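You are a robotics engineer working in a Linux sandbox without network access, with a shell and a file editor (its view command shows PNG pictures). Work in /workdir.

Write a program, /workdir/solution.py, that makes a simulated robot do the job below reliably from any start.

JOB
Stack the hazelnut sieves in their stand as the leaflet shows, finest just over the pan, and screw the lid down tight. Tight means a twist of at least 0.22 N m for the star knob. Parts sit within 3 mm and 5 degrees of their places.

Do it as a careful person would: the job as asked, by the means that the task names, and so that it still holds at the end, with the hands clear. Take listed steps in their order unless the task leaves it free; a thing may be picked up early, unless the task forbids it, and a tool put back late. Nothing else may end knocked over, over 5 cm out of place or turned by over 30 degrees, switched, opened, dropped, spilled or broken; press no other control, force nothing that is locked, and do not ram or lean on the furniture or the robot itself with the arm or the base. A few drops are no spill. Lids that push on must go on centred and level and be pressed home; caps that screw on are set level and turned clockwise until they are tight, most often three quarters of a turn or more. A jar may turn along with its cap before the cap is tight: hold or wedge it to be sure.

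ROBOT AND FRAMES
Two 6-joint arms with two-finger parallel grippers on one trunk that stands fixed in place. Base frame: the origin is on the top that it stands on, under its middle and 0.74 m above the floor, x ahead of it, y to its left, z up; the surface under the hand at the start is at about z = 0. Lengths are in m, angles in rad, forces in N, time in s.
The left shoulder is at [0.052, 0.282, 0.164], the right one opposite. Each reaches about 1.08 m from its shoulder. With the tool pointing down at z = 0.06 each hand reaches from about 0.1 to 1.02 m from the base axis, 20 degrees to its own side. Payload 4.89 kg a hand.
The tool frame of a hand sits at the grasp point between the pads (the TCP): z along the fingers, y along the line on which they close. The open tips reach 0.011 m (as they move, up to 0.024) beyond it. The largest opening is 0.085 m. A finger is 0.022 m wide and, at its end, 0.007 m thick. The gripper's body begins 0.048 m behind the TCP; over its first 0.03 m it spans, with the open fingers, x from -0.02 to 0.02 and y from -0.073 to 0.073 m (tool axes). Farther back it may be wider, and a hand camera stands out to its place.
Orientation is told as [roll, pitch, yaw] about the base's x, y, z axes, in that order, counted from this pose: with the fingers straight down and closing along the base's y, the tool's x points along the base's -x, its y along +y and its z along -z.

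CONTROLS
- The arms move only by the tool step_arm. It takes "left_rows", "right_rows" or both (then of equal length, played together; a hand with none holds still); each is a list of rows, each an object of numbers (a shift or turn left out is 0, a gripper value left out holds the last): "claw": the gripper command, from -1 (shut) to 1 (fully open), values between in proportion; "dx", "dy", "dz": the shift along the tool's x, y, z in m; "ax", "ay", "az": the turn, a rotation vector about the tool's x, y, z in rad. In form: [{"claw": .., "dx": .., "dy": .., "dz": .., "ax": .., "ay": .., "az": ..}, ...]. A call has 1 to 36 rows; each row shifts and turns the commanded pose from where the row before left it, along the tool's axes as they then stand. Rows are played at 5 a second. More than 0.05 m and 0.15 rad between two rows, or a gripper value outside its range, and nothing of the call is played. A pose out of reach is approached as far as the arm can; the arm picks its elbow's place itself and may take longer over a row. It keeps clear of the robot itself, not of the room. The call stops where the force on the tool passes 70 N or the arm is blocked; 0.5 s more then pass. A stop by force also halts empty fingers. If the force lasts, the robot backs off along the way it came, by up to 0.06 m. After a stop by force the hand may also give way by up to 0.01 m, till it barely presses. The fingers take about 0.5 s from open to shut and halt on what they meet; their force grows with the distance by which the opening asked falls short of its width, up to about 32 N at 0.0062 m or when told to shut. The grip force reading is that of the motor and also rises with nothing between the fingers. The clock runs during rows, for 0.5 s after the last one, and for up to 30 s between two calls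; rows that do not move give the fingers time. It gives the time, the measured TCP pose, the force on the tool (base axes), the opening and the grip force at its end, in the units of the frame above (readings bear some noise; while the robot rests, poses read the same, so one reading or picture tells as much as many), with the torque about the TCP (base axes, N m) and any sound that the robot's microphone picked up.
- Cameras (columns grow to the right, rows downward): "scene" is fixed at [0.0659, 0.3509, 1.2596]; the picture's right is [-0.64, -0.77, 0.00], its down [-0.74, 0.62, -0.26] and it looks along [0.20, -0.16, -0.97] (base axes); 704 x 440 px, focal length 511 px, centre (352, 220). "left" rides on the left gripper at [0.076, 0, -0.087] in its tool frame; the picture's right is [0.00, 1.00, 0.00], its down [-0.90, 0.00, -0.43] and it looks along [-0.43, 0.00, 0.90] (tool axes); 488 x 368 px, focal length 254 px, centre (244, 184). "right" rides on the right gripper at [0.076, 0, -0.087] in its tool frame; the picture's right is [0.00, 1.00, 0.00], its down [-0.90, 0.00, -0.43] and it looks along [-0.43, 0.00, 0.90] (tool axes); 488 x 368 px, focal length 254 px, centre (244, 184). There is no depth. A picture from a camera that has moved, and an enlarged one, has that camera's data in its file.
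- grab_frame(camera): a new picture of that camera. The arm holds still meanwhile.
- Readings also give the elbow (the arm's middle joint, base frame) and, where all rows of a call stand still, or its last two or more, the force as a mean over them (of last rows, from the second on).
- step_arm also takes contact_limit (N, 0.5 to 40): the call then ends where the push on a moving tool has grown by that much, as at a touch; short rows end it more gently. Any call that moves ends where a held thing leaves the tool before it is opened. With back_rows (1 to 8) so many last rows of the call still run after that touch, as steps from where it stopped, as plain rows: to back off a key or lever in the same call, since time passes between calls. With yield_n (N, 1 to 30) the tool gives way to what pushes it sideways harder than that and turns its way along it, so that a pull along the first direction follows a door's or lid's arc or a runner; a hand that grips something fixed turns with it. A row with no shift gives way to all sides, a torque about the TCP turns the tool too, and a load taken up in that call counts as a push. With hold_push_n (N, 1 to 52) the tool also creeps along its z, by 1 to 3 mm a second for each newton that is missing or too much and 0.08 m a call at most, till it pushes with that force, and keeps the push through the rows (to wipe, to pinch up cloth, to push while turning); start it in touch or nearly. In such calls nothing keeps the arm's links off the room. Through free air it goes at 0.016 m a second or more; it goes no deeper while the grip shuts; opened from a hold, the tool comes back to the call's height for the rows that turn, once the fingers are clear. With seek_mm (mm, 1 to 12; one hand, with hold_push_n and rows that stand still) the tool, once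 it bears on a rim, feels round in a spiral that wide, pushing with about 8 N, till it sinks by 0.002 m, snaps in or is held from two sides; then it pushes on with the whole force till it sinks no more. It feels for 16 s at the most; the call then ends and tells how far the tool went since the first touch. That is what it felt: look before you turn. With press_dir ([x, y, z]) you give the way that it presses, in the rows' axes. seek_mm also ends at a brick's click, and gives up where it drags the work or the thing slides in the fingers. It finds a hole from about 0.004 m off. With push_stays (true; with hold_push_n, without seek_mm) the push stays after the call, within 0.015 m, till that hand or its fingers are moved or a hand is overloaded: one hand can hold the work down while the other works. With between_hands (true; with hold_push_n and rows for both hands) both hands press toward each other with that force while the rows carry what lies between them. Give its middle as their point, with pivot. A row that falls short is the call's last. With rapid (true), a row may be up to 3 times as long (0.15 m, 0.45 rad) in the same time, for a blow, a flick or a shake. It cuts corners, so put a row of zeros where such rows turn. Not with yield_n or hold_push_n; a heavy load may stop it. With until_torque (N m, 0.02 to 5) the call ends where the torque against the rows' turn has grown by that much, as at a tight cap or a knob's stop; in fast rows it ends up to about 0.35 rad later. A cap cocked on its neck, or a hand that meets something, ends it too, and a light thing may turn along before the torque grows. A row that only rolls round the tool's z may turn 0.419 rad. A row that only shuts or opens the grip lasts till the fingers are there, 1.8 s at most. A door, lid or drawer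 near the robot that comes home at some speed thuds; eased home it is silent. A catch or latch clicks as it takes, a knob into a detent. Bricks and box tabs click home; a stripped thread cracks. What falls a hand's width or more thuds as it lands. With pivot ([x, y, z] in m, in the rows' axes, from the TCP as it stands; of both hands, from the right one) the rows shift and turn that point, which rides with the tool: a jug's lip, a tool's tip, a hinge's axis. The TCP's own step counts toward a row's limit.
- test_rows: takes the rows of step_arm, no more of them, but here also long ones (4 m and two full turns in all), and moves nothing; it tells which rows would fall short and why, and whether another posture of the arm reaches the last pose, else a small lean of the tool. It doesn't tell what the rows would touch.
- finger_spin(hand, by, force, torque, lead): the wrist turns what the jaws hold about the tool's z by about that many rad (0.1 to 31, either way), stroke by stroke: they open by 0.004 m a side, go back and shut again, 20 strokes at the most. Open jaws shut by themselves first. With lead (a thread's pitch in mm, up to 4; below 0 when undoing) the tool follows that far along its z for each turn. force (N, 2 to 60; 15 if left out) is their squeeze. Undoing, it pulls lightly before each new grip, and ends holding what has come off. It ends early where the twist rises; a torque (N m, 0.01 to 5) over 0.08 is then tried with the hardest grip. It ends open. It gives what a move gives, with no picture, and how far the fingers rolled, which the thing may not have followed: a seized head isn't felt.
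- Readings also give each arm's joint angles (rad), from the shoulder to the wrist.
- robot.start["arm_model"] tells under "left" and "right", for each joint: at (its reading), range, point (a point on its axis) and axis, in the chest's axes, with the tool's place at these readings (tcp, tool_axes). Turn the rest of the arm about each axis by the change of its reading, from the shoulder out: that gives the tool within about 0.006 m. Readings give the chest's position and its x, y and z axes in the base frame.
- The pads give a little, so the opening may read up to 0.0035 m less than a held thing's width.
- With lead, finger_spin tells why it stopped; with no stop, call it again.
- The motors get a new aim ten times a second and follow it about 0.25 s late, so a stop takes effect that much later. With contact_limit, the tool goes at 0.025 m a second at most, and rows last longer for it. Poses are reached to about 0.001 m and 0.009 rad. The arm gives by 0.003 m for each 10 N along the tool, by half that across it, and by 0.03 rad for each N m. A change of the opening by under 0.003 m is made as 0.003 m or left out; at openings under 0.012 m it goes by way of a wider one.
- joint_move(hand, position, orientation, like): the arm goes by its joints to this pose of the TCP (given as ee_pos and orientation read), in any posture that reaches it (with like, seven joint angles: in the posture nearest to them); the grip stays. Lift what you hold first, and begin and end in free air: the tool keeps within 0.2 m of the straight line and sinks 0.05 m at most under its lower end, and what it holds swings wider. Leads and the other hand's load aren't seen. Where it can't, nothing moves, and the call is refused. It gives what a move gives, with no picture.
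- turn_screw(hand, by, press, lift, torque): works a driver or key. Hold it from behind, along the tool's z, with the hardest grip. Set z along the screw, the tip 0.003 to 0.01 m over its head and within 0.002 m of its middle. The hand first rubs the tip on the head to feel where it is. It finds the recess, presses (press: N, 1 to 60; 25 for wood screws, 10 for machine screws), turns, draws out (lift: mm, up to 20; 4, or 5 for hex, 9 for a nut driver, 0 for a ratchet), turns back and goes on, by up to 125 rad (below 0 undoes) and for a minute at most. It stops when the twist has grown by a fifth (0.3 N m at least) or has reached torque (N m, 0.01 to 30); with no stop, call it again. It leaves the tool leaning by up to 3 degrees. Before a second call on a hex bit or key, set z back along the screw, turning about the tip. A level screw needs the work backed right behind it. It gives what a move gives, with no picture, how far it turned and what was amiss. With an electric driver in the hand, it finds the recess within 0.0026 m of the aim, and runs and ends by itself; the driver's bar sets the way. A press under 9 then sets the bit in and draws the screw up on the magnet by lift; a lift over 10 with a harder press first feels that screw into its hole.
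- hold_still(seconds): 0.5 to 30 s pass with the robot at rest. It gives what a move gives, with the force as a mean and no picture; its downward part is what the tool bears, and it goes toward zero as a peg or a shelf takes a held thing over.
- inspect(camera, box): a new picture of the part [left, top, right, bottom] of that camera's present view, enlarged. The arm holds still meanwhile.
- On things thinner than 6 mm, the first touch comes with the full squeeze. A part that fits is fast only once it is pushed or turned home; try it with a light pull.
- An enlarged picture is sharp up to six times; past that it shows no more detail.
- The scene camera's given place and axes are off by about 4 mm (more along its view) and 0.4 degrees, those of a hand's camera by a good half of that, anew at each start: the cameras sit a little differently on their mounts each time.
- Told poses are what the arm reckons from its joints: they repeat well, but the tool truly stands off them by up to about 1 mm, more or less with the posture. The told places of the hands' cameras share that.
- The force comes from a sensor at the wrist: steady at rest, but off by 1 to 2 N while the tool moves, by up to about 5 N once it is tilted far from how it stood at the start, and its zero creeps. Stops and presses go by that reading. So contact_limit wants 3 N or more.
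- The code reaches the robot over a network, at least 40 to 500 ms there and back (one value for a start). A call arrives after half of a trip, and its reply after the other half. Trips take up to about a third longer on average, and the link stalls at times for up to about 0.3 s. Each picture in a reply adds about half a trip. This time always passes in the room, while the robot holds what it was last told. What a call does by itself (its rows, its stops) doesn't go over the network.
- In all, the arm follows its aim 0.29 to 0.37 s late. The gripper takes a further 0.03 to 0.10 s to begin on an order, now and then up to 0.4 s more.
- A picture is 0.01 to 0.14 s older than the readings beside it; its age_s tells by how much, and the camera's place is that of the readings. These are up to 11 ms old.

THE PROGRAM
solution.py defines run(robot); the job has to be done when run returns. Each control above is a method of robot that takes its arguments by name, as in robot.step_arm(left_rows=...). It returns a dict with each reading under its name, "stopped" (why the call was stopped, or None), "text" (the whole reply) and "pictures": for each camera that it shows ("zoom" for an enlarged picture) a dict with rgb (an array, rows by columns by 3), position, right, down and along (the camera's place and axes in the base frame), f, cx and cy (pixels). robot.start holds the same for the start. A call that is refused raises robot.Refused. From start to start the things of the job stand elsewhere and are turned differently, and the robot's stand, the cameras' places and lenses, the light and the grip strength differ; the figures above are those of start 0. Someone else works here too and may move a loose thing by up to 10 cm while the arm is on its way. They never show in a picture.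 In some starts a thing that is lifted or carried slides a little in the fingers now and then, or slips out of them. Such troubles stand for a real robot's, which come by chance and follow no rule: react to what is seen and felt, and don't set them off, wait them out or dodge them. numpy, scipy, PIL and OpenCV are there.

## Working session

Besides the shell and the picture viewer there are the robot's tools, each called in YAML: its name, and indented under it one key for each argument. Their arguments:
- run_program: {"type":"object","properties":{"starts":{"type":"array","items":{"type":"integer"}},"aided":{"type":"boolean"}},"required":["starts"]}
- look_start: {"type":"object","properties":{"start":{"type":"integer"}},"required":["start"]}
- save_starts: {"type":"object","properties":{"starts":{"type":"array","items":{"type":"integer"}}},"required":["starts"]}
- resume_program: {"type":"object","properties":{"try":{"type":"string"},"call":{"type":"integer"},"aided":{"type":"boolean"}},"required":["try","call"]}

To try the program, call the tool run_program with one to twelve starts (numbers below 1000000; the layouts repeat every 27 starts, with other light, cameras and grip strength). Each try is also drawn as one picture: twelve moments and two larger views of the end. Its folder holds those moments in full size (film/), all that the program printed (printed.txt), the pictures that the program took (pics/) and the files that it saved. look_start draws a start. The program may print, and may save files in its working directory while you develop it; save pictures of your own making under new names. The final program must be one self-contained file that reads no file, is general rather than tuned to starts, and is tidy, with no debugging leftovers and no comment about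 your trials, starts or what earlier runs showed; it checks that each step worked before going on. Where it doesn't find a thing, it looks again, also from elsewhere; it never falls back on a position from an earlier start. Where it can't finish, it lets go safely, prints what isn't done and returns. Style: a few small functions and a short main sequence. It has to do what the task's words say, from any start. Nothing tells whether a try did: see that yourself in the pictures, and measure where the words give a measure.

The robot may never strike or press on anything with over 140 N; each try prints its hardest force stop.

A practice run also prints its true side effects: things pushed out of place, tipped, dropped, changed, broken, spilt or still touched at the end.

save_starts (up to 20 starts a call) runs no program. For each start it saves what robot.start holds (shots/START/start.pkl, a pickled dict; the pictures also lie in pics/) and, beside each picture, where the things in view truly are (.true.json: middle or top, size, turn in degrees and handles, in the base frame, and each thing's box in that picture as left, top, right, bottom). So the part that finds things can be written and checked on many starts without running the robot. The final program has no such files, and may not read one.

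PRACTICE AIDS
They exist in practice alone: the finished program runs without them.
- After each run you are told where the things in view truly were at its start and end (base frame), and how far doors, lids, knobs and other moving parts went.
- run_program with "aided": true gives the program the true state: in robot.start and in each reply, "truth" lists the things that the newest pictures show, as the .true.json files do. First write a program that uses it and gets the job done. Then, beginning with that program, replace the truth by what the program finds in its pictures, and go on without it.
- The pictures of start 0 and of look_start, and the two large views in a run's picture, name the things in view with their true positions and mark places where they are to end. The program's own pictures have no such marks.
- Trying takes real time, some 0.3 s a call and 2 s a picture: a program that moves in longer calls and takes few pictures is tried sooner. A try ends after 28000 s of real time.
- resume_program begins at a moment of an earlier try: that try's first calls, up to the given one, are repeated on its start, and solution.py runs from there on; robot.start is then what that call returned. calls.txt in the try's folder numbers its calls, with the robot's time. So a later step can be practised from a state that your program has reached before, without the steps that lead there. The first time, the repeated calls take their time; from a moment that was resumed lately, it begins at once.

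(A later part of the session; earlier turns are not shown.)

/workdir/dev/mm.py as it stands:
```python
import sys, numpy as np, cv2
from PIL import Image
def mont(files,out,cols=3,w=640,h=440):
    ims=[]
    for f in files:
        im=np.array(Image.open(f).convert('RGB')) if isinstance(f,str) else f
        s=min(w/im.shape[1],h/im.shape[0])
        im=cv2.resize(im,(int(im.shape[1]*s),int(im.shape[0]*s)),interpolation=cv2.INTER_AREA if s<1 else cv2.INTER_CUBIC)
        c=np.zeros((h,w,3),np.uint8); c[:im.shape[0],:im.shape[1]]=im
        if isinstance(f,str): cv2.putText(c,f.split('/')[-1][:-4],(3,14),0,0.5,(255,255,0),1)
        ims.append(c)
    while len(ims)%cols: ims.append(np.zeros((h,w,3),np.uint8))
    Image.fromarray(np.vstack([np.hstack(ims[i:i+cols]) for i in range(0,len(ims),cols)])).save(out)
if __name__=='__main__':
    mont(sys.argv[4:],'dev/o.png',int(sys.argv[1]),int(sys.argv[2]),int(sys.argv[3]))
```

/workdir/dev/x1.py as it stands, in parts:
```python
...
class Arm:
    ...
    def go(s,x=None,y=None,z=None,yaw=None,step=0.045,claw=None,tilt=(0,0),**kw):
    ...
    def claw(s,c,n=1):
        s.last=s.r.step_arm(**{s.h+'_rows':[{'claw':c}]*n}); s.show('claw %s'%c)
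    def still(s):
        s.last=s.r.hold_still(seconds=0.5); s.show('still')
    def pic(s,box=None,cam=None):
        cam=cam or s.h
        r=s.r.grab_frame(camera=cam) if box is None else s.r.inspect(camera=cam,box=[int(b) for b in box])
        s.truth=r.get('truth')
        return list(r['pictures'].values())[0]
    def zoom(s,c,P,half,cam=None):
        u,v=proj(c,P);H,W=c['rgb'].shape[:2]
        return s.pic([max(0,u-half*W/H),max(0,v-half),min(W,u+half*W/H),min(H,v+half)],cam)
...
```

View /workdir/dev/o.png

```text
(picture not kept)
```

```bash
cd /workdir; sed -n 44,58p runs/008_start1/calls.txt; python3 dev/mm.py 2 732 552 runs/008_start1/pics/060_left.png runs/008_start1/pics/025_right.png
```

```text
44 69.3 s grab_frame
45 72.7 s step_arm
46 74.3 s step_arm
47 77.2 s step_arm
48 78.4 s hold_still
49 78.6 s grab_frame
50 80.7 s step_arm
51 82.6 s step_arm
52 82.8 s grab_frame
53 83.0 s grab_frame
54 85.0 s step_arm
55 86.9 s step_arm
56 87.1 s grab_frame
57 90.5 s step_arm
58 92.0 s step_arm
```

View /workdir/dev/o.png

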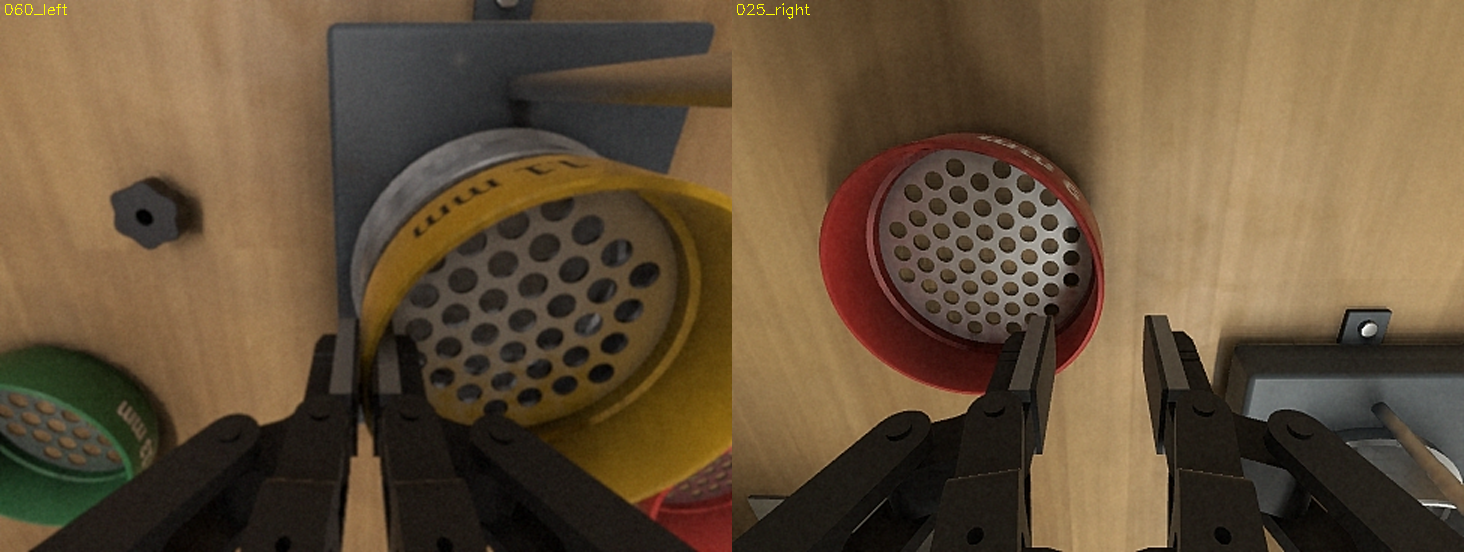

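```bash
cd /workdir; cat dev/x1.py > solution.py; cat >> solution.py <<'E'
def run(robot):
    L=Arm(robot,'left')
    def tell():
        L.pic([300,130,440,290],'scene')
        for t in L.truth:
            if 'pan' in t['name'] or 'yel' in t['name']: print('   ',t['name'],t['centre'],t['yaw'],t['tilt'])
    tell(); L.still(); tell(); L.still(); tell()
    L.claw(-0.5); tell(); L.still(); tell(); L.go(z=0.3); tell()
E
```

```text
(no output)
```

resume_program:
  try: "runs/008_start1"
  call: 48
  aided: true

```text
start 1: the program ran to its end; ended at 87 s after 11 calls; force stops 1, the hardest at 190 N; side effects: none; picture: runs/009_start1/film.png
truly, at the start (base frame, m): sieve pan middle [0.386, -0.251, 0.02], turned 176.0 degrees; red sieve middle [0.587, -0.186, 0.02], turned -32.0 degrees; yellow sieve middle [0.476, 0.435, 0.02], turned 87.0 degrees; green sieve middle [0.124, -0.149, 0.02], turned -24.0 degrees; blue sieve middle [0.275, 0.253, 0.02], turned 127.0 degrees; sieve lid middle [0.468, 0.205, 0.019], turned -86.0 degrees; star knob middle [0.35, -0.477, 0.01], turned 150.0 degrees; star knob middle [0.219, -0.006, 0.01], turned 22.0 degrees; leaflet middle [0.7, 0.217, 0.133], turned -93.0 degrees
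truly, at the end (base frame, m): sieve pan middle [0.372, -0.033, 0.056], turned 176.0 degrees; red sieve middle [0.563, -0.185, 0.02], turned -30.0 degrees; yellow sieve middle [0.377, -0.034, 0.092], turned 89.0 degrees; green sieve middle [0.124, -0.149, 0.02], turned -24.0 degrees; blue sieve middle [0.275, 0.253, 0.02], turned 127.0 degrees; sieve lid middle [0.468, 0.205, 0.019], turned -86.0 degrees; star knob middle [0.35, -0.477, 0.01], turned 150.0 degrees; star knob middle [0.219, -0.006, 0.01], turned 22.0 degrees
    sieve pan [0.38, -0.03, 0.05] 175.0 0
    yellow sieve [0.381, -0.03, 0.09] 85.0 0
l still |t 79.9 [0.3227, -0.0291, 0.1101] [0.004, 0.0, -1.573] F [-0.18, -0.23, -1.01] T [0.05, 0.07, 0.0] op 0.0043 40.0 
    sieve pan [0.38, -0.03, 0.05] 175.0 0
    yellow sieve [0.381, -0.03, 0.09] 85.0 0
l still |t 81.4 [0.3227, -0.0291, 0.1101] [0.004, 0.0, -1.573] F [-0.18, -0.22, -1.02] T [0.02, 0.06, 0.0] op 0.0043 40.4 
    sieve pan [0.38, -0.03, 0.05] 175.0 0
    yellow sieve [0.381, -0.03, 0.09] 85.0 0
l claw -0.5 |t 82.6 [0.3142, -0.0178, 0.105] [-0.026, 0.039, -1.578] F [-0.02, 2.05, -5.66] T [-0.03, 0.01, -0.03] op 0.0308 1.2 stopped in row 1 (left hand): the force on the tool passed its limit at 190 N (the readings are from after the stop); the commanded pose is now the measured one
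    >> stops so far: 1, the hardest at 190 N
    sieve pan [0.374, -0.032, 0.057] 177.0 3
    yellow sieve [0.377, -0.034, 0.093] 89.0 9
l still |t 84.1 [0.3132, -0.0166, 0.1046] [-0.035, 0.047, -1.58] F [1.77, -2.94, 1.06] T [0.1, -0.01, -0.05] op 0.0308 0.4 
    >> stops so far: 1, the hardest at 190 N
    sieve pan [0.374, -0.032, 0.057] 177.0 3
    yellow sieve [0.377, -0.034, 0.093] 89.0 9
l go [ 0.3227 -0.0291  0.3    -1.573 ] |t 86.3 [0.3194, -0.0254, 0.2938] [-0.035, 0.047, -1.578] F [0.3, -0.5, -0.3] T [0.06, 0.05, 0.0] op 0.0305 0.0 
    >> stops so far: 1, the hardest at 190 N
    sieve pan [0.372, -0.033, 0.056] 176.0 7
    yellow sieve [0.377, -0.034, 0.092] 89.0 9
```

```bash
cd /workdir; python3 dev/mm.py 3 640 400 $(ls runs/009_start1/pics/*zoom.png); cp dev/o.png dev/o2.png; cat dev/x1.py > solution.py; cat >> solution.py <<'E'
def run(robot):
    L=Arm(robot,'left')
    def tell():
        L.pic([320,170,420,260],'scene')
        for t in L.truth:
            if 'pan' in t['name'] or 'yel' in t['name']: print('   ',t['name'],t['centre'],t['yaw'],t['tilt'])
    tell()
    for z in (0.108,0.106,0.104,0.102,0.100,0.098):
        L.go(z=z,contact_limit=5); L.still(); tell()
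        if L.last['left_mean force'][2]>3: break
    L.claw(-0.75); tell(); L.claw(-0.5); tell(); L.go(z=0.3); tell()
E
```

```text
(no output)
```

resume_program:
  try: "runs/008_start1"
  call: 48
  aided: true

```text
start 1: the program ran to its end; ended at 100 s after 25 calls; force stops 0; side effects: none; picture: runs/010_start1/film.png
truly, at the start (base frame, m): sieve pan middle [0.386, -0.251, 0.02], turned 176.0 degrees; red sieve middle [0.587, -0.186, 0.02], turned -32.0 degrees; yellow sieve middle [0.476, 0.435, 0.02], turned 87.0 degrees; green sieve middle [0.124, -0.149, 0.02], turned -24.0 degrees; blue sieve middle [0.275, 0.253, 0.02], turned 127.0 degrees; sieve lid middle [0.468, 0.205, 0.019], turned -86.0 degrees; star knob middle [0.35, -0.477, 0.01], turned 150.0 degrees; star knob middle [0.219, -0.006, 0.01], turned 22.0 degrees; leaflet middle [0.7, 0.217, 0.133], turned -93.0 degrees
truly, at the end (base frame, m): sieve pan middle [0.38, -0.03, 0.05], turned 175.0 degrees; red sieve middle [0.563, -0.185, 0.02], turned -30.0 degrees; yellow sieve middle [0.381, -0.03, 0.082], turned 85.0 degrees; green sieve middle [0.124, -0.149, 0.02], turned -24.0 degrees; blue sieve middle [0.275, 0.253, 0.02], turned 127.0 degrees; sieve lid middle [0.468, 0.205, 0.019], turned -86.0 degrees; star knob middle [0.35, -0.477, 0.01], turned 150.0 degrees; star knob middle [0.219, -0.006, 0.01], turned 22.0 degrees
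1 
    sieve pan [0.38, -0.03, 0.05] 175.0 0
    yellow sieve [0.381, -0.03, 0.085] 85.0 0
l go [ 0.3227 -0.0291  0.104  -1.573 ] |t 84.9 [0.3222, -0.0293, 0.1034] [-0.002, 0.0, -1.573] F [0.5, -0.1, -0.7] T [0.02, 0.14, 0.01] op 0.0043 40.2 
l still |t 86.1 [0.3222, -0.0293, 0.1034] [-0.002, 0.0, -1.573] F [0.23, -0.29, -0.94] T [0.03, 0.11, 0.0] op 0.0043 39.6 
    sieve pan [0.38, -0.03, 0.05] 175.0 0
    yellow sieve [0.381, -0.03, 0.083] 85.0 0
l go [ 0.3227 -0.0291  0.102  -1.573 ] |t 87.5 [0.3225, -0.0291, 0.1025] [0.0, 0.0, -1.573] F [0.5, 0.1, -0.3] T [-0.04, 0.04, 0.0] op 0.0043 40.0 
l still |t 88.7 [0.3224, -0.0291, 0.1024] [0.0, 0.0, -1.573] F [0.4, -0.09, -0.25] T [0.0, 0.03, 0.0] op 0.0043 39.7 
    sieve pan [0.38, -0.03, 0.05] 175.0 0
    yellow sieve [0.381, -0.03, 0.082] 85.0 0
l go [ 0.3227 -0.0291  0.1    -1.573 ] |t 90.2 [0.3224, -0.0291, 0.1024] [0.0, 0.0, -1.573] F [-0.2, 0.4, 1.1] T [-0.06, 0.05, 0.01] op 0.0043 40.1 stopped in row 1 (left hand): the force on the tool changed by as much as was asked; the commanded pose now lies on the row's line, as far along as the tool got
l still |t 91.4 [0.3224, -0.0291, 0.1024] [0.0, 0.0, -1.573] F [0.0, 0.15, 0.6] T [-0.08, 0.01, -0.01] op 0.0043 39.8 
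    sieve pan [0.38, -0.03, 0.05] 175.0 0
    yellow sieve [0.381, -0.03, 0.082] 85.0 0
l go [ 0.3227 -0.0291  0.098  -1.573 ] |t 92.9 [0.3224, -0.0291, 0.1024] [0.0, 0.0, -1.573] F [0.3, -0.1, 0.8] T [0.05, -0.03, -0.04] op 0.0043 40.2 stopped in row 1 (left hand): the force on the tool changed by as much as was asked; the commanded pose now lies on the row's line, as far along as the tool got
l still |t 94.1 [0.3224, -0.0291, 0.1024] [0.0, 0.002, -1.573] F [0.0, 0.16, 0.71] T [0.03, 0.09, 0.0] op 0.0043 40.2 
    sieve pan [0.38, -0.03, 0.05] 175.0 0
    yellow sieve [0.381, -0.03, 0.082] 85.0 0
l claw -0.75 |t 95.7 [0.3224, -0.0291, 0.1024] [0.0, 0.0, -1.573] F [0.14, -0.01, 0.46] T [-0.02, 0.01, 0.0] op 0.0108 0.1 
    sieve pan [0.38, -0.03, 0.05] 175.0 0
    yellow sieve [0.381, -0.03, 0.082] 85.0 0
l claw -0.5 |t 97.3 [0.3224, -0.0291, 0.1023] [0.0, 0.0, -1.573] F [0.11, -0.04, 0.42] T [0.03, 0.03, 0.0] op 0.0208 0.0 
    sieve pan [0.38, -0.03, 0.05] 175.0 0
    yellow sieve [0.381, -0.03, 0.082] 85.0 0
l go [ 0.3227 -0.0291  0.3    -1.573 ] |t 99.5 [0.3235, -0.0294, 0.2993] [0.0, 0.0, -1.573] F [0.1, -0.5, -0.5] T [0.07, 0.03, -0.01] op 0.0208 0.0 
    sieve pan [0.38, -0.03, 0.05] 175.0 0
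    yellow sieve [0.381, -0.03, 0.082] 85.0 0
```

View /workdir/dev/o2.png

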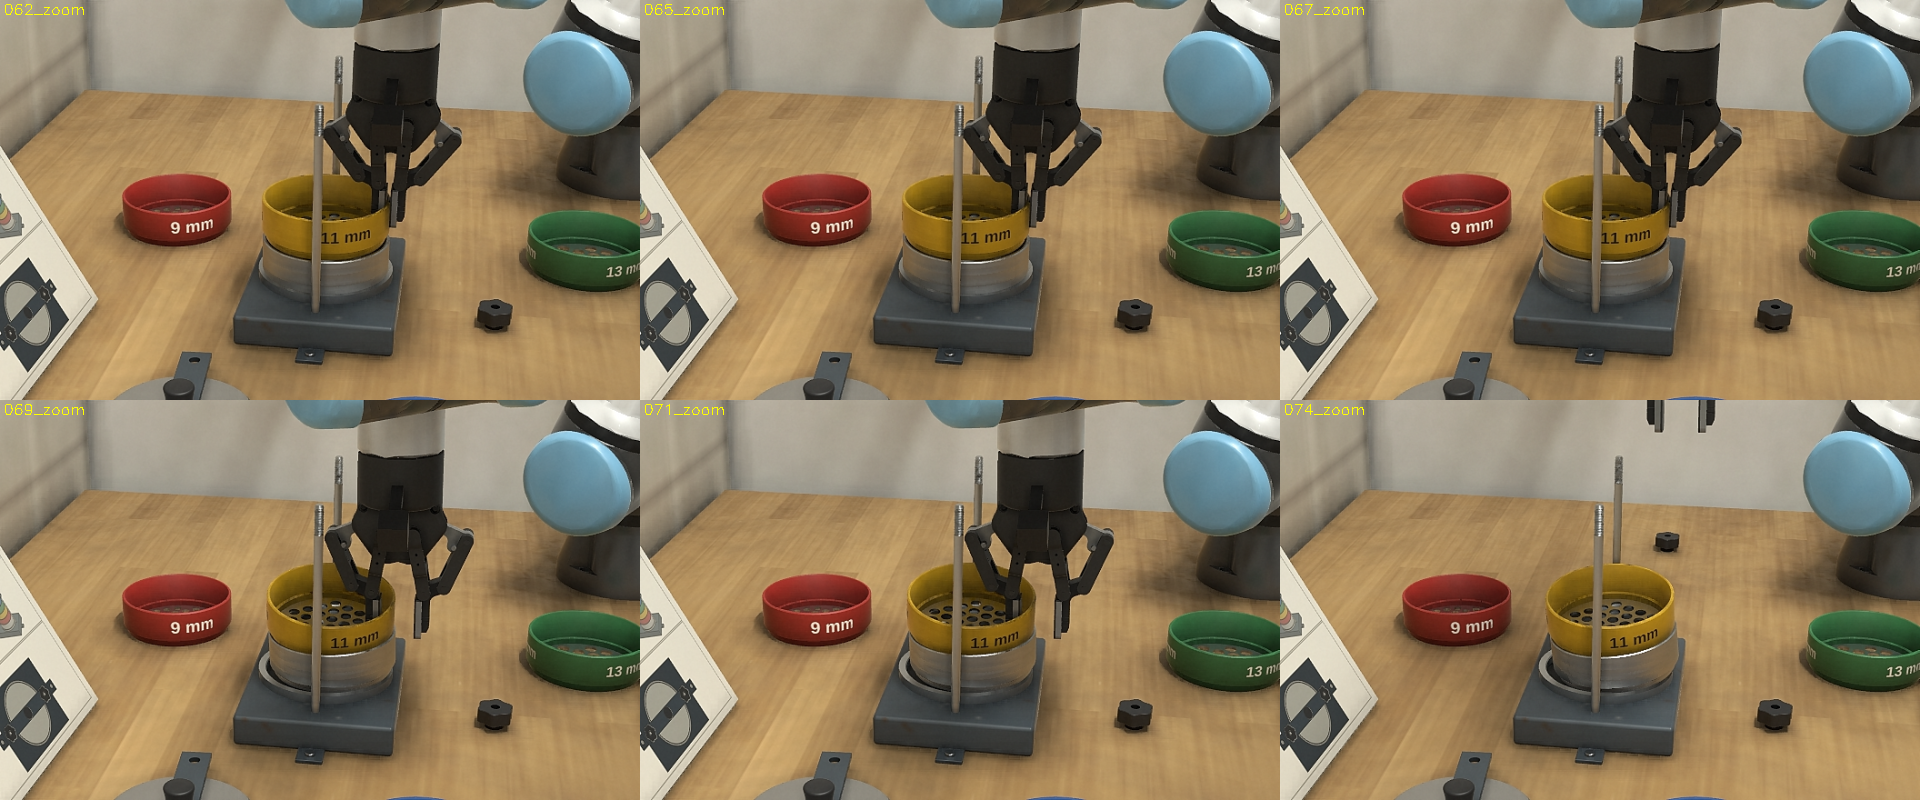

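```bash
cd /workdir; cat dev/x1.py > solution.py; cat >> solution.py <<'E'
def run(robot):
    L,R=Arm(robot,'left'),Arm(robot,'right')
    T={t['name']:t for t in robot.start['truth']}
    S=np.array([0.3797,-0.0295])
    park={L:(0.4,0.58,0.42,0),R:(0.42,-0.45,0.42,0)}
    L.go(*park[L])
    for k,(n,a,yaw,sg) in enumerate([('sieve pan',R,np.pi/2,-1),('red sieve',R,np.pi/2,-1),('yellow sieve',L,-np.pi/2,-1),('green sieve',R,np.pi/2,1),('blue sieve',L,-np.pi/2,1)]):
        o=R if a is L else L
        if np.linalg.norm(o.c[:2]-park[o][:2])>0.02: o.go(*park[o])
        for tr in range(3):
            c=np.array(T[n]['centre'][:2]); g=c+[sg*0.0585,0]
            a.go(*g,0.3,yaw,claw=-0.3); a.go(z=0.1); a.pic(); a.go(z=0.036,contact_limit=5); a.claw(-1); a.go(z=0.3,step=0.03); a.still(); a.pic()
            T.update({t['name']:t for t in a.truth})
            print('   ',T[n])
            if a.last[a.h+'_opening']>0.001: break
        g2=S+(g-c)
        zs=0.03+0.036+k*0.032
        a.go(*g2); a.go(z=zs+0.02,step=0.03); a.pic(); a.go(z=zs-0.004,step=0.003,contact_limit=4); a.still()
        a.claw(-0.5); a.go(z=0.3); a.pic(); print('   ',[t for t in a.truth if t['name']==n])
    L.go(*park[L]); R.go(*park[R]);
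    c=T['sieve lid']['centre']; yaw=np.radians(T['sieve lid']['yaw']+90)
    L.go(c[0],c[1],0.3,yaw,claw=0.2); L.go(z=0.08); L.pic(); L.go(z=0.044,contact_limit=5); L.pic(); L.claw(-1); L.pic(); L.go(z=0.3); L.still(); L.tell('lid')
    L.go(S[0],S[1],0.29,0.0); L.go(z=0.268); c=L.pic()
    L.pic([300,100,460,290],'scene')
E
```

```text
(no output)
```

run_program:
  starts: [1]
  aided: true

```text
start 1: the program ran to its end; ended at 166 s after 100 calls; force stops 0; side effects: none; picture: runs/011_start1/film.png
truly, at the start (base frame, m): sieve pan middle [0.386, -0.251, 0.02], turned 176.0 degrees; red sieve middle [0.587, -0.186, 0.02], turned -32.0 degrees; yellow sieve middle [0.476, 0.435, 0.02], turned 87.0 degrees; green sieve middle [0.124, -0.149, 0.02], turned -24.0 degrees; blue sieve middle [0.275, 0.253, 0.02], turned 127.0 degrees; sieve lid middle [0.468, 0.205, 0.019], turned -86.0 degrees; star knob middle [0.35, -0.477, 0.01], turned 150.0 degrees; star knob middle [0.219, -0.006, 0.01], turned 22.0 degrees; leaflet middle [0.7, 0.217, 0.133], turned -93.0 degrees
truly, at the end (base frame, m): sieve pan middle [0.379, -0.03, 0.05], turned 176.0 degrees; red sieve middle [0.379, -0.029, 0.082], turned -33.0 degrees; yellow sieve middle [0.38, -0.029, 0.114], turned 88.0 degrees; green sieve middle [0.38, -0.029, 0.146], turned -22.0 degrees; blue sieve middle [0.381, -0.028, 0.178], turned 125.0 degrees; sieve lid middle [0.469, 0.205, 0.019], turned -84.0 degrees; star knob middle [0.35, -0.477, 0.01], turned 150.0 degrees; star knob middle [0.219, -0.006, 0.01], turned 22.0 degrees; leaflet middle [0.7, 0.217, 0.133], turned -93.0 degrees
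5] |t 140.7 [0.4384, -0.0296, 0.1938] [0.0, 0.0, -1.572] F [0.2, -0.3, 1.0] T [-0.05, 0.01, 0.03] op 0.0032 38.5 stopped in row 8 (left hand): the force on the tool changed by as much as was asked; the commanded pose now lies on the row's line, as far along as the tool got
l still |t 141.8 [0.4384, -0.0296, 0.1938] [0.0, 0.0, -1.572] F [0.1, -0.54, 0.58] T [-0.01, -0.01, 0.04] op 0.0032 38.6 
l claw -0.5 |t 143.1 [0.4384, -0.0296, 0.1938] [0.0, 0.0, -1.572] F [-0.08, -0.36, 0.37] T [0.03, 0.01, 0.01] op 0.0208 0.0 
l go [ 0.4381 -0.0293  0.3    -1.5735] |t 144.6 [0.4381, -0.0293, 0.3001] [0.0, 0.0, -1.572] F [-0.3, -0.4, -0.1] T [0.05, -0.02, -0.01] op 0.0208 0.0 
    [{'name': 'blue sieve', 'centre': [0.381, -0.028, 0.178], 'size': [0.121, 0.121, 0.04], 'yaw': 125.0, 'tilt': 0, 'foot_top_z': [0.158, 0.198]}]
l go [0.4  0.58 0.42 0.  ] |t 148.6 [0.4006, 0.5797, 0.4201] [-0.002, -0.004, -0.002] F [-0.2, -0.1, -0.1] T [0.01, -0.02, -0.01] op 0.0208 0.0 
r go [ 0.42 -0.45  0.42  0.  ] |t 149.7 [0.4212, -0.4501, 0.4191] [0.005, 0.0, 0.005] F [0.1, 0.2, -0.1] T [-0.03, 0.0, 0.01] op 0.0208 0.0 
l go [0.468  0.205  0.3    0.0698] |t 152.4 [0.4672, 0.2048, 0.3001] [0.004, 0.003, 0.068] F [0.3, 0.2, 0.1] T [-0.04, 0.04, 0.01] op 0.0508 0.1 
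l go [0.4678 0.2049 0.08   0.0693] |t 154.3 [0.4673, 0.2044, 0.0802] [0.0, 0.004, 0.068] F [0.2, -0.3, 0.4] T [0.02, 0.04, 0.01] op 0.0508 0.0 
l go [0.4676 0.2048 0.044  0.0689] |t 156.9 [0.4673, 0.2045, 0.0444] [0.0, 0.004, 0.068] F [-0.3, -0.2, 0.2] T [0.02, -0.03, 0.02] op 0.0508 0.1 
l claw -1 |t 158.5 [0.4673, 0.2045, 0.0445] [0.0, 0.002, 0.068] F [-0.43, -0.06, 0.65] T [0.15, -0.04, 0.06] op 0.0248 42.9 
l go [0.4676 0.2048 0.3    0.0689] |t 160.7 [0.4677, 0.2048, 0.2761] [0.0, 0.0, 0.068] F [-0.6, 0.2, 0.0] T [-0.03, -0.09, 0.0] op 0.0 34.6 stopped in row 6 (left hand): the held thing left the tool; the commanded pose is now the measured one
    >> heard: thud
l still |t 161.9 [0.4679, 0.2047, 0.276] [0.0, 0.002, 0.068] F [-0.33, -0.04, -0.14] T [0.0, -0.07, -0.01] op 0.0 35.1 
   TRUTH {'name': 'sieve lid', 'centre': [0.469, 0.205, 0.019], 'size': [0.184, 0.12, 0.038], 'yaw': -84.0, 'tilt': 0, 'foot_top_z': [0.0, 0.038]}
l go [ 0.3797 -0.0295  0.29    0.    ] |t 164.3 [0.3787, -0.0297, 0.2905] [0.002, -0.006, -0.002] F [-0.1, 0.4, -0.3] T [-0.06, 0.02, 0.0] op 0.0 34.5 
l go [ 0.3794 -0.0296  0.268  -0.0006] |t 165.4 [0.3792, -0.0291, 0.2682] [-0.002, -0.003, -0.002] F [0.1, -0.2, 0.3] T [0.01, 0.02, 0.0] op 0.0 34.7
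```

```bash
cd /workdir; grep -e '>>' -e name -e still -e stopped runs/011*/printed.txt | sed 's/  */ /g' | cut -c1-170; tail -3 runs/011*/calls.txt
```

```text
r still |t 16.9 [0.3272, -0.2516, 0.2995] [0.002, -0.003, 1.569] F [0.17, 0.01, -2.1] T [0.0, 0.08, 0.01] op 0.0043 40.0 
 {'name': 'sieve pan', 'centre': [0.385, -0.252, 0.283], 'size': [0.121, 0.121, 0.04], 'yaw': 175.0, 'tilt': 0, 'foot_top_z': [0.263, 0.304]}
r go [ 0.3207 -0.0296 0.062 1.5691] |t 24.6 [0.3213, -0.0293, 0.066] [-0.002, -0.004, 1.571] F [0.2, -0.5, 1.7] T [-0.1, 0.06, 0.02] op 0.0043 39.9 stopped in row 9 (righ
r still |t 25.8 [0.3213, -0.0293, 0.066] [-0.002, -0.002, 1.569] F [0.19, 0.02, 0.33] T [0.08, 0.03, 0.03] op 0.0043 39.4 
 [{'name': 'sieve pan', 'centre': [0.379, -0.03, 0.05], 'size': [0.121, 0.121, 0.04], 'yaw': 176.0, 'tilt': 0, 'foot_top_z': [0.03, 0.07]}]
r still |t 42.6 [0.5285, -0.1861, 0.3001] [0.0, -0.002, 1.571] F [-0.09, 0.13, -1.78] T [-0.02, 0.02, 0.01] op 0.0032 37.8 
 {'name': 'red sieve', 'centre': [0.586, -0.187, 0.284], 'size': [0.121, 0.121, 0.04], 'yaw': -33.0, 'tilt': 0, 'foot_top_z': [0.264, 0.304]}
r go [ 0.3213 -0.0295 0.094 1.5699] |t 50.0 [0.3217, -0.0291, 0.098] [-0.002, 0.002, 1.569] F [0.1, 0.3, 0.5] T [-0.03, 0.03, 0.02] op 0.0032 38.5 stopped in row 8 (right
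r still |t 51.2 [0.3216, -0.0291, 0.098] [-0.002, 0.002, 1.569] F [0.18, 0.32, -0.01] T [0.03, 0.02, 0.01] op 0.0032 37.7 
 [{'name': 'red sieve', 'centre': [0.38, -0.03, 0.082], 'size': [0.121, 0.121, 0.04], 'yaw': -33.0, 'tilt': 0, 'foot_top_z': [0.062, 0.102]}]
l still |t 72.2 [0.4164, 0.435, 0.2995] [-0.002, 0.002, -1.569] F [-0.28, -0.4, -1.63] T [0.07, 0.03, -0.01] op 0.0049 40.5 
 {'name': 'yellow sieve', 'centre': [0.475, 0.435, 0.283], 'size': [0.121, 0.121, 0.04], 'yaw': 88.0, 'tilt': 0, 'foot_top_z': [0.263, 0.304]}
l go [ 0.3205 -0.0295 0.126 -1.5693] |t 80.4 [0.3202, -0.0293, 0.1299] [0.003, 0.0, -1.569] F [0.0, -0.6, 1.6] T [0.14, -0.02, -0.01] op 0.0049 40.5 stopped in row 8 (lef
l still |t 81.6 [0.3202, -0.0292, 0.1299] [0.002, 0.0, -1.569] F [-0.05, -0.55, 0.94] T [0.13, 0.02, -0.01] op 0.0049 40.5 
 [{'name': 'yellow sieve', 'centre': [0.379, -0.03, 0.114], 'size': [0.121, 0.121, 0.04], 'yaw': 88.0, 'tilt': 0, 'foot_top_z': [0.094, 0.134]}]
r still |t 102.7 [0.1826, -0.1507, 0.3002] [0.003, 0.003, 1.571] F [-0.2, -0.12, -1.52] T [-0.05, -0.12, 0.0] op 0.0049 40.9 
 {'name': 'green sieve', 'centre': [0.125, -0.151, 0.284], 'size': [0.121, 0.121, 0.04], 'yaw': -23.0, 'tilt': 0, 'foot_top_z': [0.264, 0.304]}
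r go [ 0.4383 -0.0291 0.158 1.5711] |t 109.8 [0.4382, -0.0285, 0.1622] [0.003, 0.003, 1.571] F [-0.3, -0.3, 0.9] T [0.02, -0.13, 0.04] op 0.0049 40.1 stopped in row 9 (ri
r still |t 111.0 [0.4382, -0.0285, 0.1622] [0.003, 0.003, 1.571] F [-0.06, -0.01, 0.36] T [-0.02, -0.1, 0.05] op 0.0049 40.2 
 [{'name': 'green sieve', 'centre': [0.38, -0.029, 0.146], 'size': [0.121, 0.121, 0.04], 'yaw': -22.0, 'tilt': 0, 'foot_top_z': [0.126, 0.166]}]
l still |t 131.9 [0.3328, 0.2542, 0.2997] [0.004, 0.0, -1.574] F [-0.25, -0.21, -1.91] T [0.01, -0.1, -0.01] op 0.0032 38.8 
 {'name': 'blue sieve', 'centre': [0.275, 0.256, 0.284], 'size': [0.121, 0.121, 0.04], 'yaw': 124.0, 'tilt': 0, 'foot_top_z': [0.263, 0.304]}
l go [ 0.4381 -0.0293 0.19 -1.5735] |t 140.7 [0.4384, -0.0296, 0.1938] [0.0, 0.0, -1.572] F [0.2, -0.3, 1.0] T [-0.05, 0.01, 0.03] op 0.0032 38.5 stopped in row 8 (left h
l still |t 141.8 [0.4384, -0.0296, 0.1938] [0.0, 0.0, -1.572] F [0.1, -0.54, 0.58] T [-0.01, -0.01, 0.04] op 0.0032 38.6 
 [{'name': 'blue sieve', 'centre': [0.381, -0.028, 0.178], 'size': [0.121, 0.121, 0.04], 'yaw': 125.0, 'tilt': 0, 'foot_top_z': [0.158, 0.198]}]
l go [0.4676 0.2048 0.3 0.0689] |t 160.7 [0.4677, 0.2048, 0.2761] [0.0, 0.0, 0.068] F [-0.6, 0.2, 0.0] T [-0.03, -0.09, 0.0] op 0.0 34.6 stopped in row 6 (left hand): the
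 >> heard: thud
l still |t 161.9 [0.4679, 0.2047, 0.276] [0.0, 0.002, 0.068] F [-0.33, -0.04, -0.14] T [0.0, -0.07, -0.01] op 0.0 35.1 
 TRUTH {'name': 'sieve lid', 'centre': [0.469, 0.205, 0.019], 'size': [0.184, 0.12, 0.038], 'yaw': -84.0, 'tilt': 0, 'foot_top_z': [0.0, 0.038]}
98 165.4 s step_arm
99 165.6 s grab_frame
100 165.9 s inspect
```

```bash
cd /workdir; cat dev/x1.py > solution.py; cat >> solution.py <<'E'
def run(robot):
    L,R=Arm(robot,'left'),Arm(robot,'right')
    S=np.array([0.3797,-0.0295])
    L.go(z=0.3,claw=1)
    for yaw in (0,0.8,-0.8):
        L.go(S[0],S[1],0.27,yaw); c=L.pic()
        for sg in (1,-1): L.zoom(c,[S[0],S[1]+sg*0.078,0.224],31)
    L.go(z=0.3)
    for tr in range(3):
        L.go(0.469,0.205,0.3,np.radians(6),claw=0.2); L.go(z=0.08); L.go(z=0.044,contact_limit=5); L.claw(-1); L.go(z=0.3,step=0.03)
        if L.last['left_opening']>0.01: break
    L.go(S[0],S[1],0.29,0.0); L.go(z=0.268); c=L.pic(); L.tell('lid')
    for sg in (1,-1): L.zoom(c,[S[0],S[1]+sg*0.078,0.243],31)
    L.pic([330,130,410,210],'scene')
    L.go(z=0.225,step=0.003,contact_limit=4); L.still(); c=L.pic(); L.tell('lid')
    for sg in (1,-1): L.zoom(c,[S[0],S[1]+sg*0.078,L.c[2]-0.025],31)
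    L.pic([330,130,410,210],'scene')
E
```

```text
(no output)
```

resume_program:
  try: "runs/011_start1"
  call: 100
  aided: true

```text
start 1: the program ran to its end; ended at 199 s after 33 calls; force stops 0; side effects: sv lid is still touched; picture: runs/012_start1/film.png
truly, at the start (base frame, m): sieve pan middle [0.386, -0.251, 0.02], turned 176.0 degrees; red sieve middle [0.587, -0.186, 0.02], turned -32.0 degrees; yellow sieve middle [0.476, 0.435, 0.02], turned 87.0 degrees; green sieve middle [0.124, -0.149, 0.02], turned -24.0 degrees; blue sieve middle [0.275, 0.253, 0.02], turned 127.0 degrees; sieve lid middle [0.468, 0.205, 0.019], turned -86.0 degrees; star knob middle [0.35, -0.477, 0.01], turned 150.0 degrees; star knob middle [0.219, -0.006, 0.01], turned 22.0 degrees; leaflet middle [0.7, 0.217, 0.133], turned -93.0 degrees
truly, at the end (base frame, m): sieve pan middle [0.379, -0.03, 0.05], turned 176.0 degrees; red sieve middle [0.379, -0.029, 0.082], turned -33.0 degrees; yellow sieve middle [0.38, -0.029, 0.114], turned 88.0 degrees; green sieve middle [0.38, -0.029, 0.146], turned -22.0 degrees; blue sieve middle [0.38, -0.03, 0.178], turned 125.0 degrees; sieve lid middle [0.38, -0.03, 0.209], turned -90.0 degrees; star knob middle [0.35, -0.477, 0.01], turned 150.0 degrees; star knob middle [0.219, -0.006, 0.01], turned 22.0 degrees; leaflet middle [0.7, 0.217, 0.133], turned -93.0 degrees
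4 -0.0288  0.3    -0.002 ] |t 167.1 [0.3794, -0.0293, 0.2996] [0.002, 0.002, -0.002] F [-0.2, 0.0, -0.3] T [-0.01, -0.01, -0.01] op 0.0853 0.0 
l go [ 0.3797 -0.0295  0.27    0.    ] |t 168.2 [0.3797, -0.0299, 0.2697] [0.004, 0.004, -0.002] F [-0.2, -0.2, 0.1] T [0.01, -0.03, 0.01] op 0.0853 0.1 
l go [ 0.3797 -0.0295  0.27    0.8   ] |t 171.1 [0.3797, -0.0298, 0.2696] [0.005, 0.002, 0.799] F [-0.2, 0.1, 0.3] T [-0.02, -0.02, 0.0] op 0.0853 0.0 
l go [ 0.3797 -0.0295  0.27   -0.8   ] |t 175.3 [0.3796, -0.0298, 0.2695] [-0.002, 0.0, -0.796] F [-0.2, 0.0, -0.2] T [0.0, -0.03, -0.01] op 0.0853 0.2 
l go [ 0.3797 -0.0296  0.3    -0.7988] |t 177.3 [0.3795, -0.0298, 0.3001] [-0.003, -0.002, -0.798] F [-0.2, -0.1, -0.4] T [-0.01, -0.02, 0.0] op 0.0853 0.0 
l go [0.469  0.205  0.3    0.1047] |t 179.6 [0.4691, 0.2052, 0.3] [-0.007, 0.002, 0.103] F [-0.6, -0.4, -0.2] T [0.06, -0.09, 0.01] op 0.0513 0.1 
l go [0.469  0.2051 0.08   0.1042] |t 181.5 [0.4689, 0.2054, 0.0799] [0.0, 0.0, 0.101] F [-0.2, -0.5, 0.4] T [0.06, -0.03, 0.02] op 0.0513 0.1 
l go [0.469  0.2052 0.044  0.1032] |t 183.8 [0.4686, 0.2053, 0.044] [0.0, 0.0, 0.101] F [-0.1, 0.0, 0.5] T [-0.01, -0.02, 0.01] op 0.0513 0.1 
l claw -1 |t 185.1 [0.4686, 0.2051, 0.044] [0.0, 0.0, 0.101] F [-0.4, 0.26, 0.8] T [0.16, 0.0, 0.04] op 0.0248 42.9 
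l go [0.469  0.2052 0.3    0.1032] |t 187.8 [0.4689, 0.2052, 0.2993] [-0.002, -0.002, 0.101] F [-0.2, 0.2, -2.7] T [-0.04, -0.02, -0.02] op 0.0248 42.9 
l go [ 0.3797 -0.0295  0.29    0.    ] |t 189.9 [0.3795, -0.03, 0.289] [0.0, 0.0, 0.001] F [-0.2, 0.1, -2.4] T [-0.02, -0.02, 0.0] op 0.0248 42.9 
l go [ 3.796e-01 -2.960e-02  2.680e-01  3.000e-04] |t 190.9 [0.3801, -0.03, 0.2681] [0.0, 0.0, 0.001] F [0.0, -0.3, -2.1] T [0.04, 0.0, 0.01] op 0.0248 42.5 
   TRUTH {'name': 'sieve lid', 'centre': [0.381, -0.03, 0.243], 'size': [0.184, 0.12, 0.038], 'yaw': -89.0, 'tilt': 0, 'foot_top_z': [0.224, 0.262]}
l go [ 0.3798 -0.0298  0.225   0.0005] |t 196.0 [0.3802, -0.03, 0.2337] [0.002, -0.001, 0.001] F [0.2, -0.5, -1.1] T [0.07, -0.03, -0.01] op 0.0248 43.0 stopped in row 15 (left hand): the force on the tool changed by as much as was asked; the commanded pose now lies on the row's line, as far along as the tool got
l still |t 197.2 [0.3802, -0.0301, 0.234] [0.0, 0.0, 0.001] F [0.04, -0.39, -1.69] T [0.06, -0.01, 0.0] op 0.0248 42.8 
   TRUTH {'name': 'sieve lid', 'centre': [0.38, -0.03, 0.209], 'size': [0.184, 0.12, 0.038], 'yaw': -90.0, 'tilt': 0, 'foot_top_z': [0.19, 0.228]}
```

```bash
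cd /workdir; tail -3 runs/012*/calls.txt; python3 dev/mm.py 5 390 294 $(ls runs/012_start1/pics/*.png | grep -v scene | tail -n 17)
```

```text
131 198.0 s inspect
132 198.3 s inspect
133 198.6 s inspect
```

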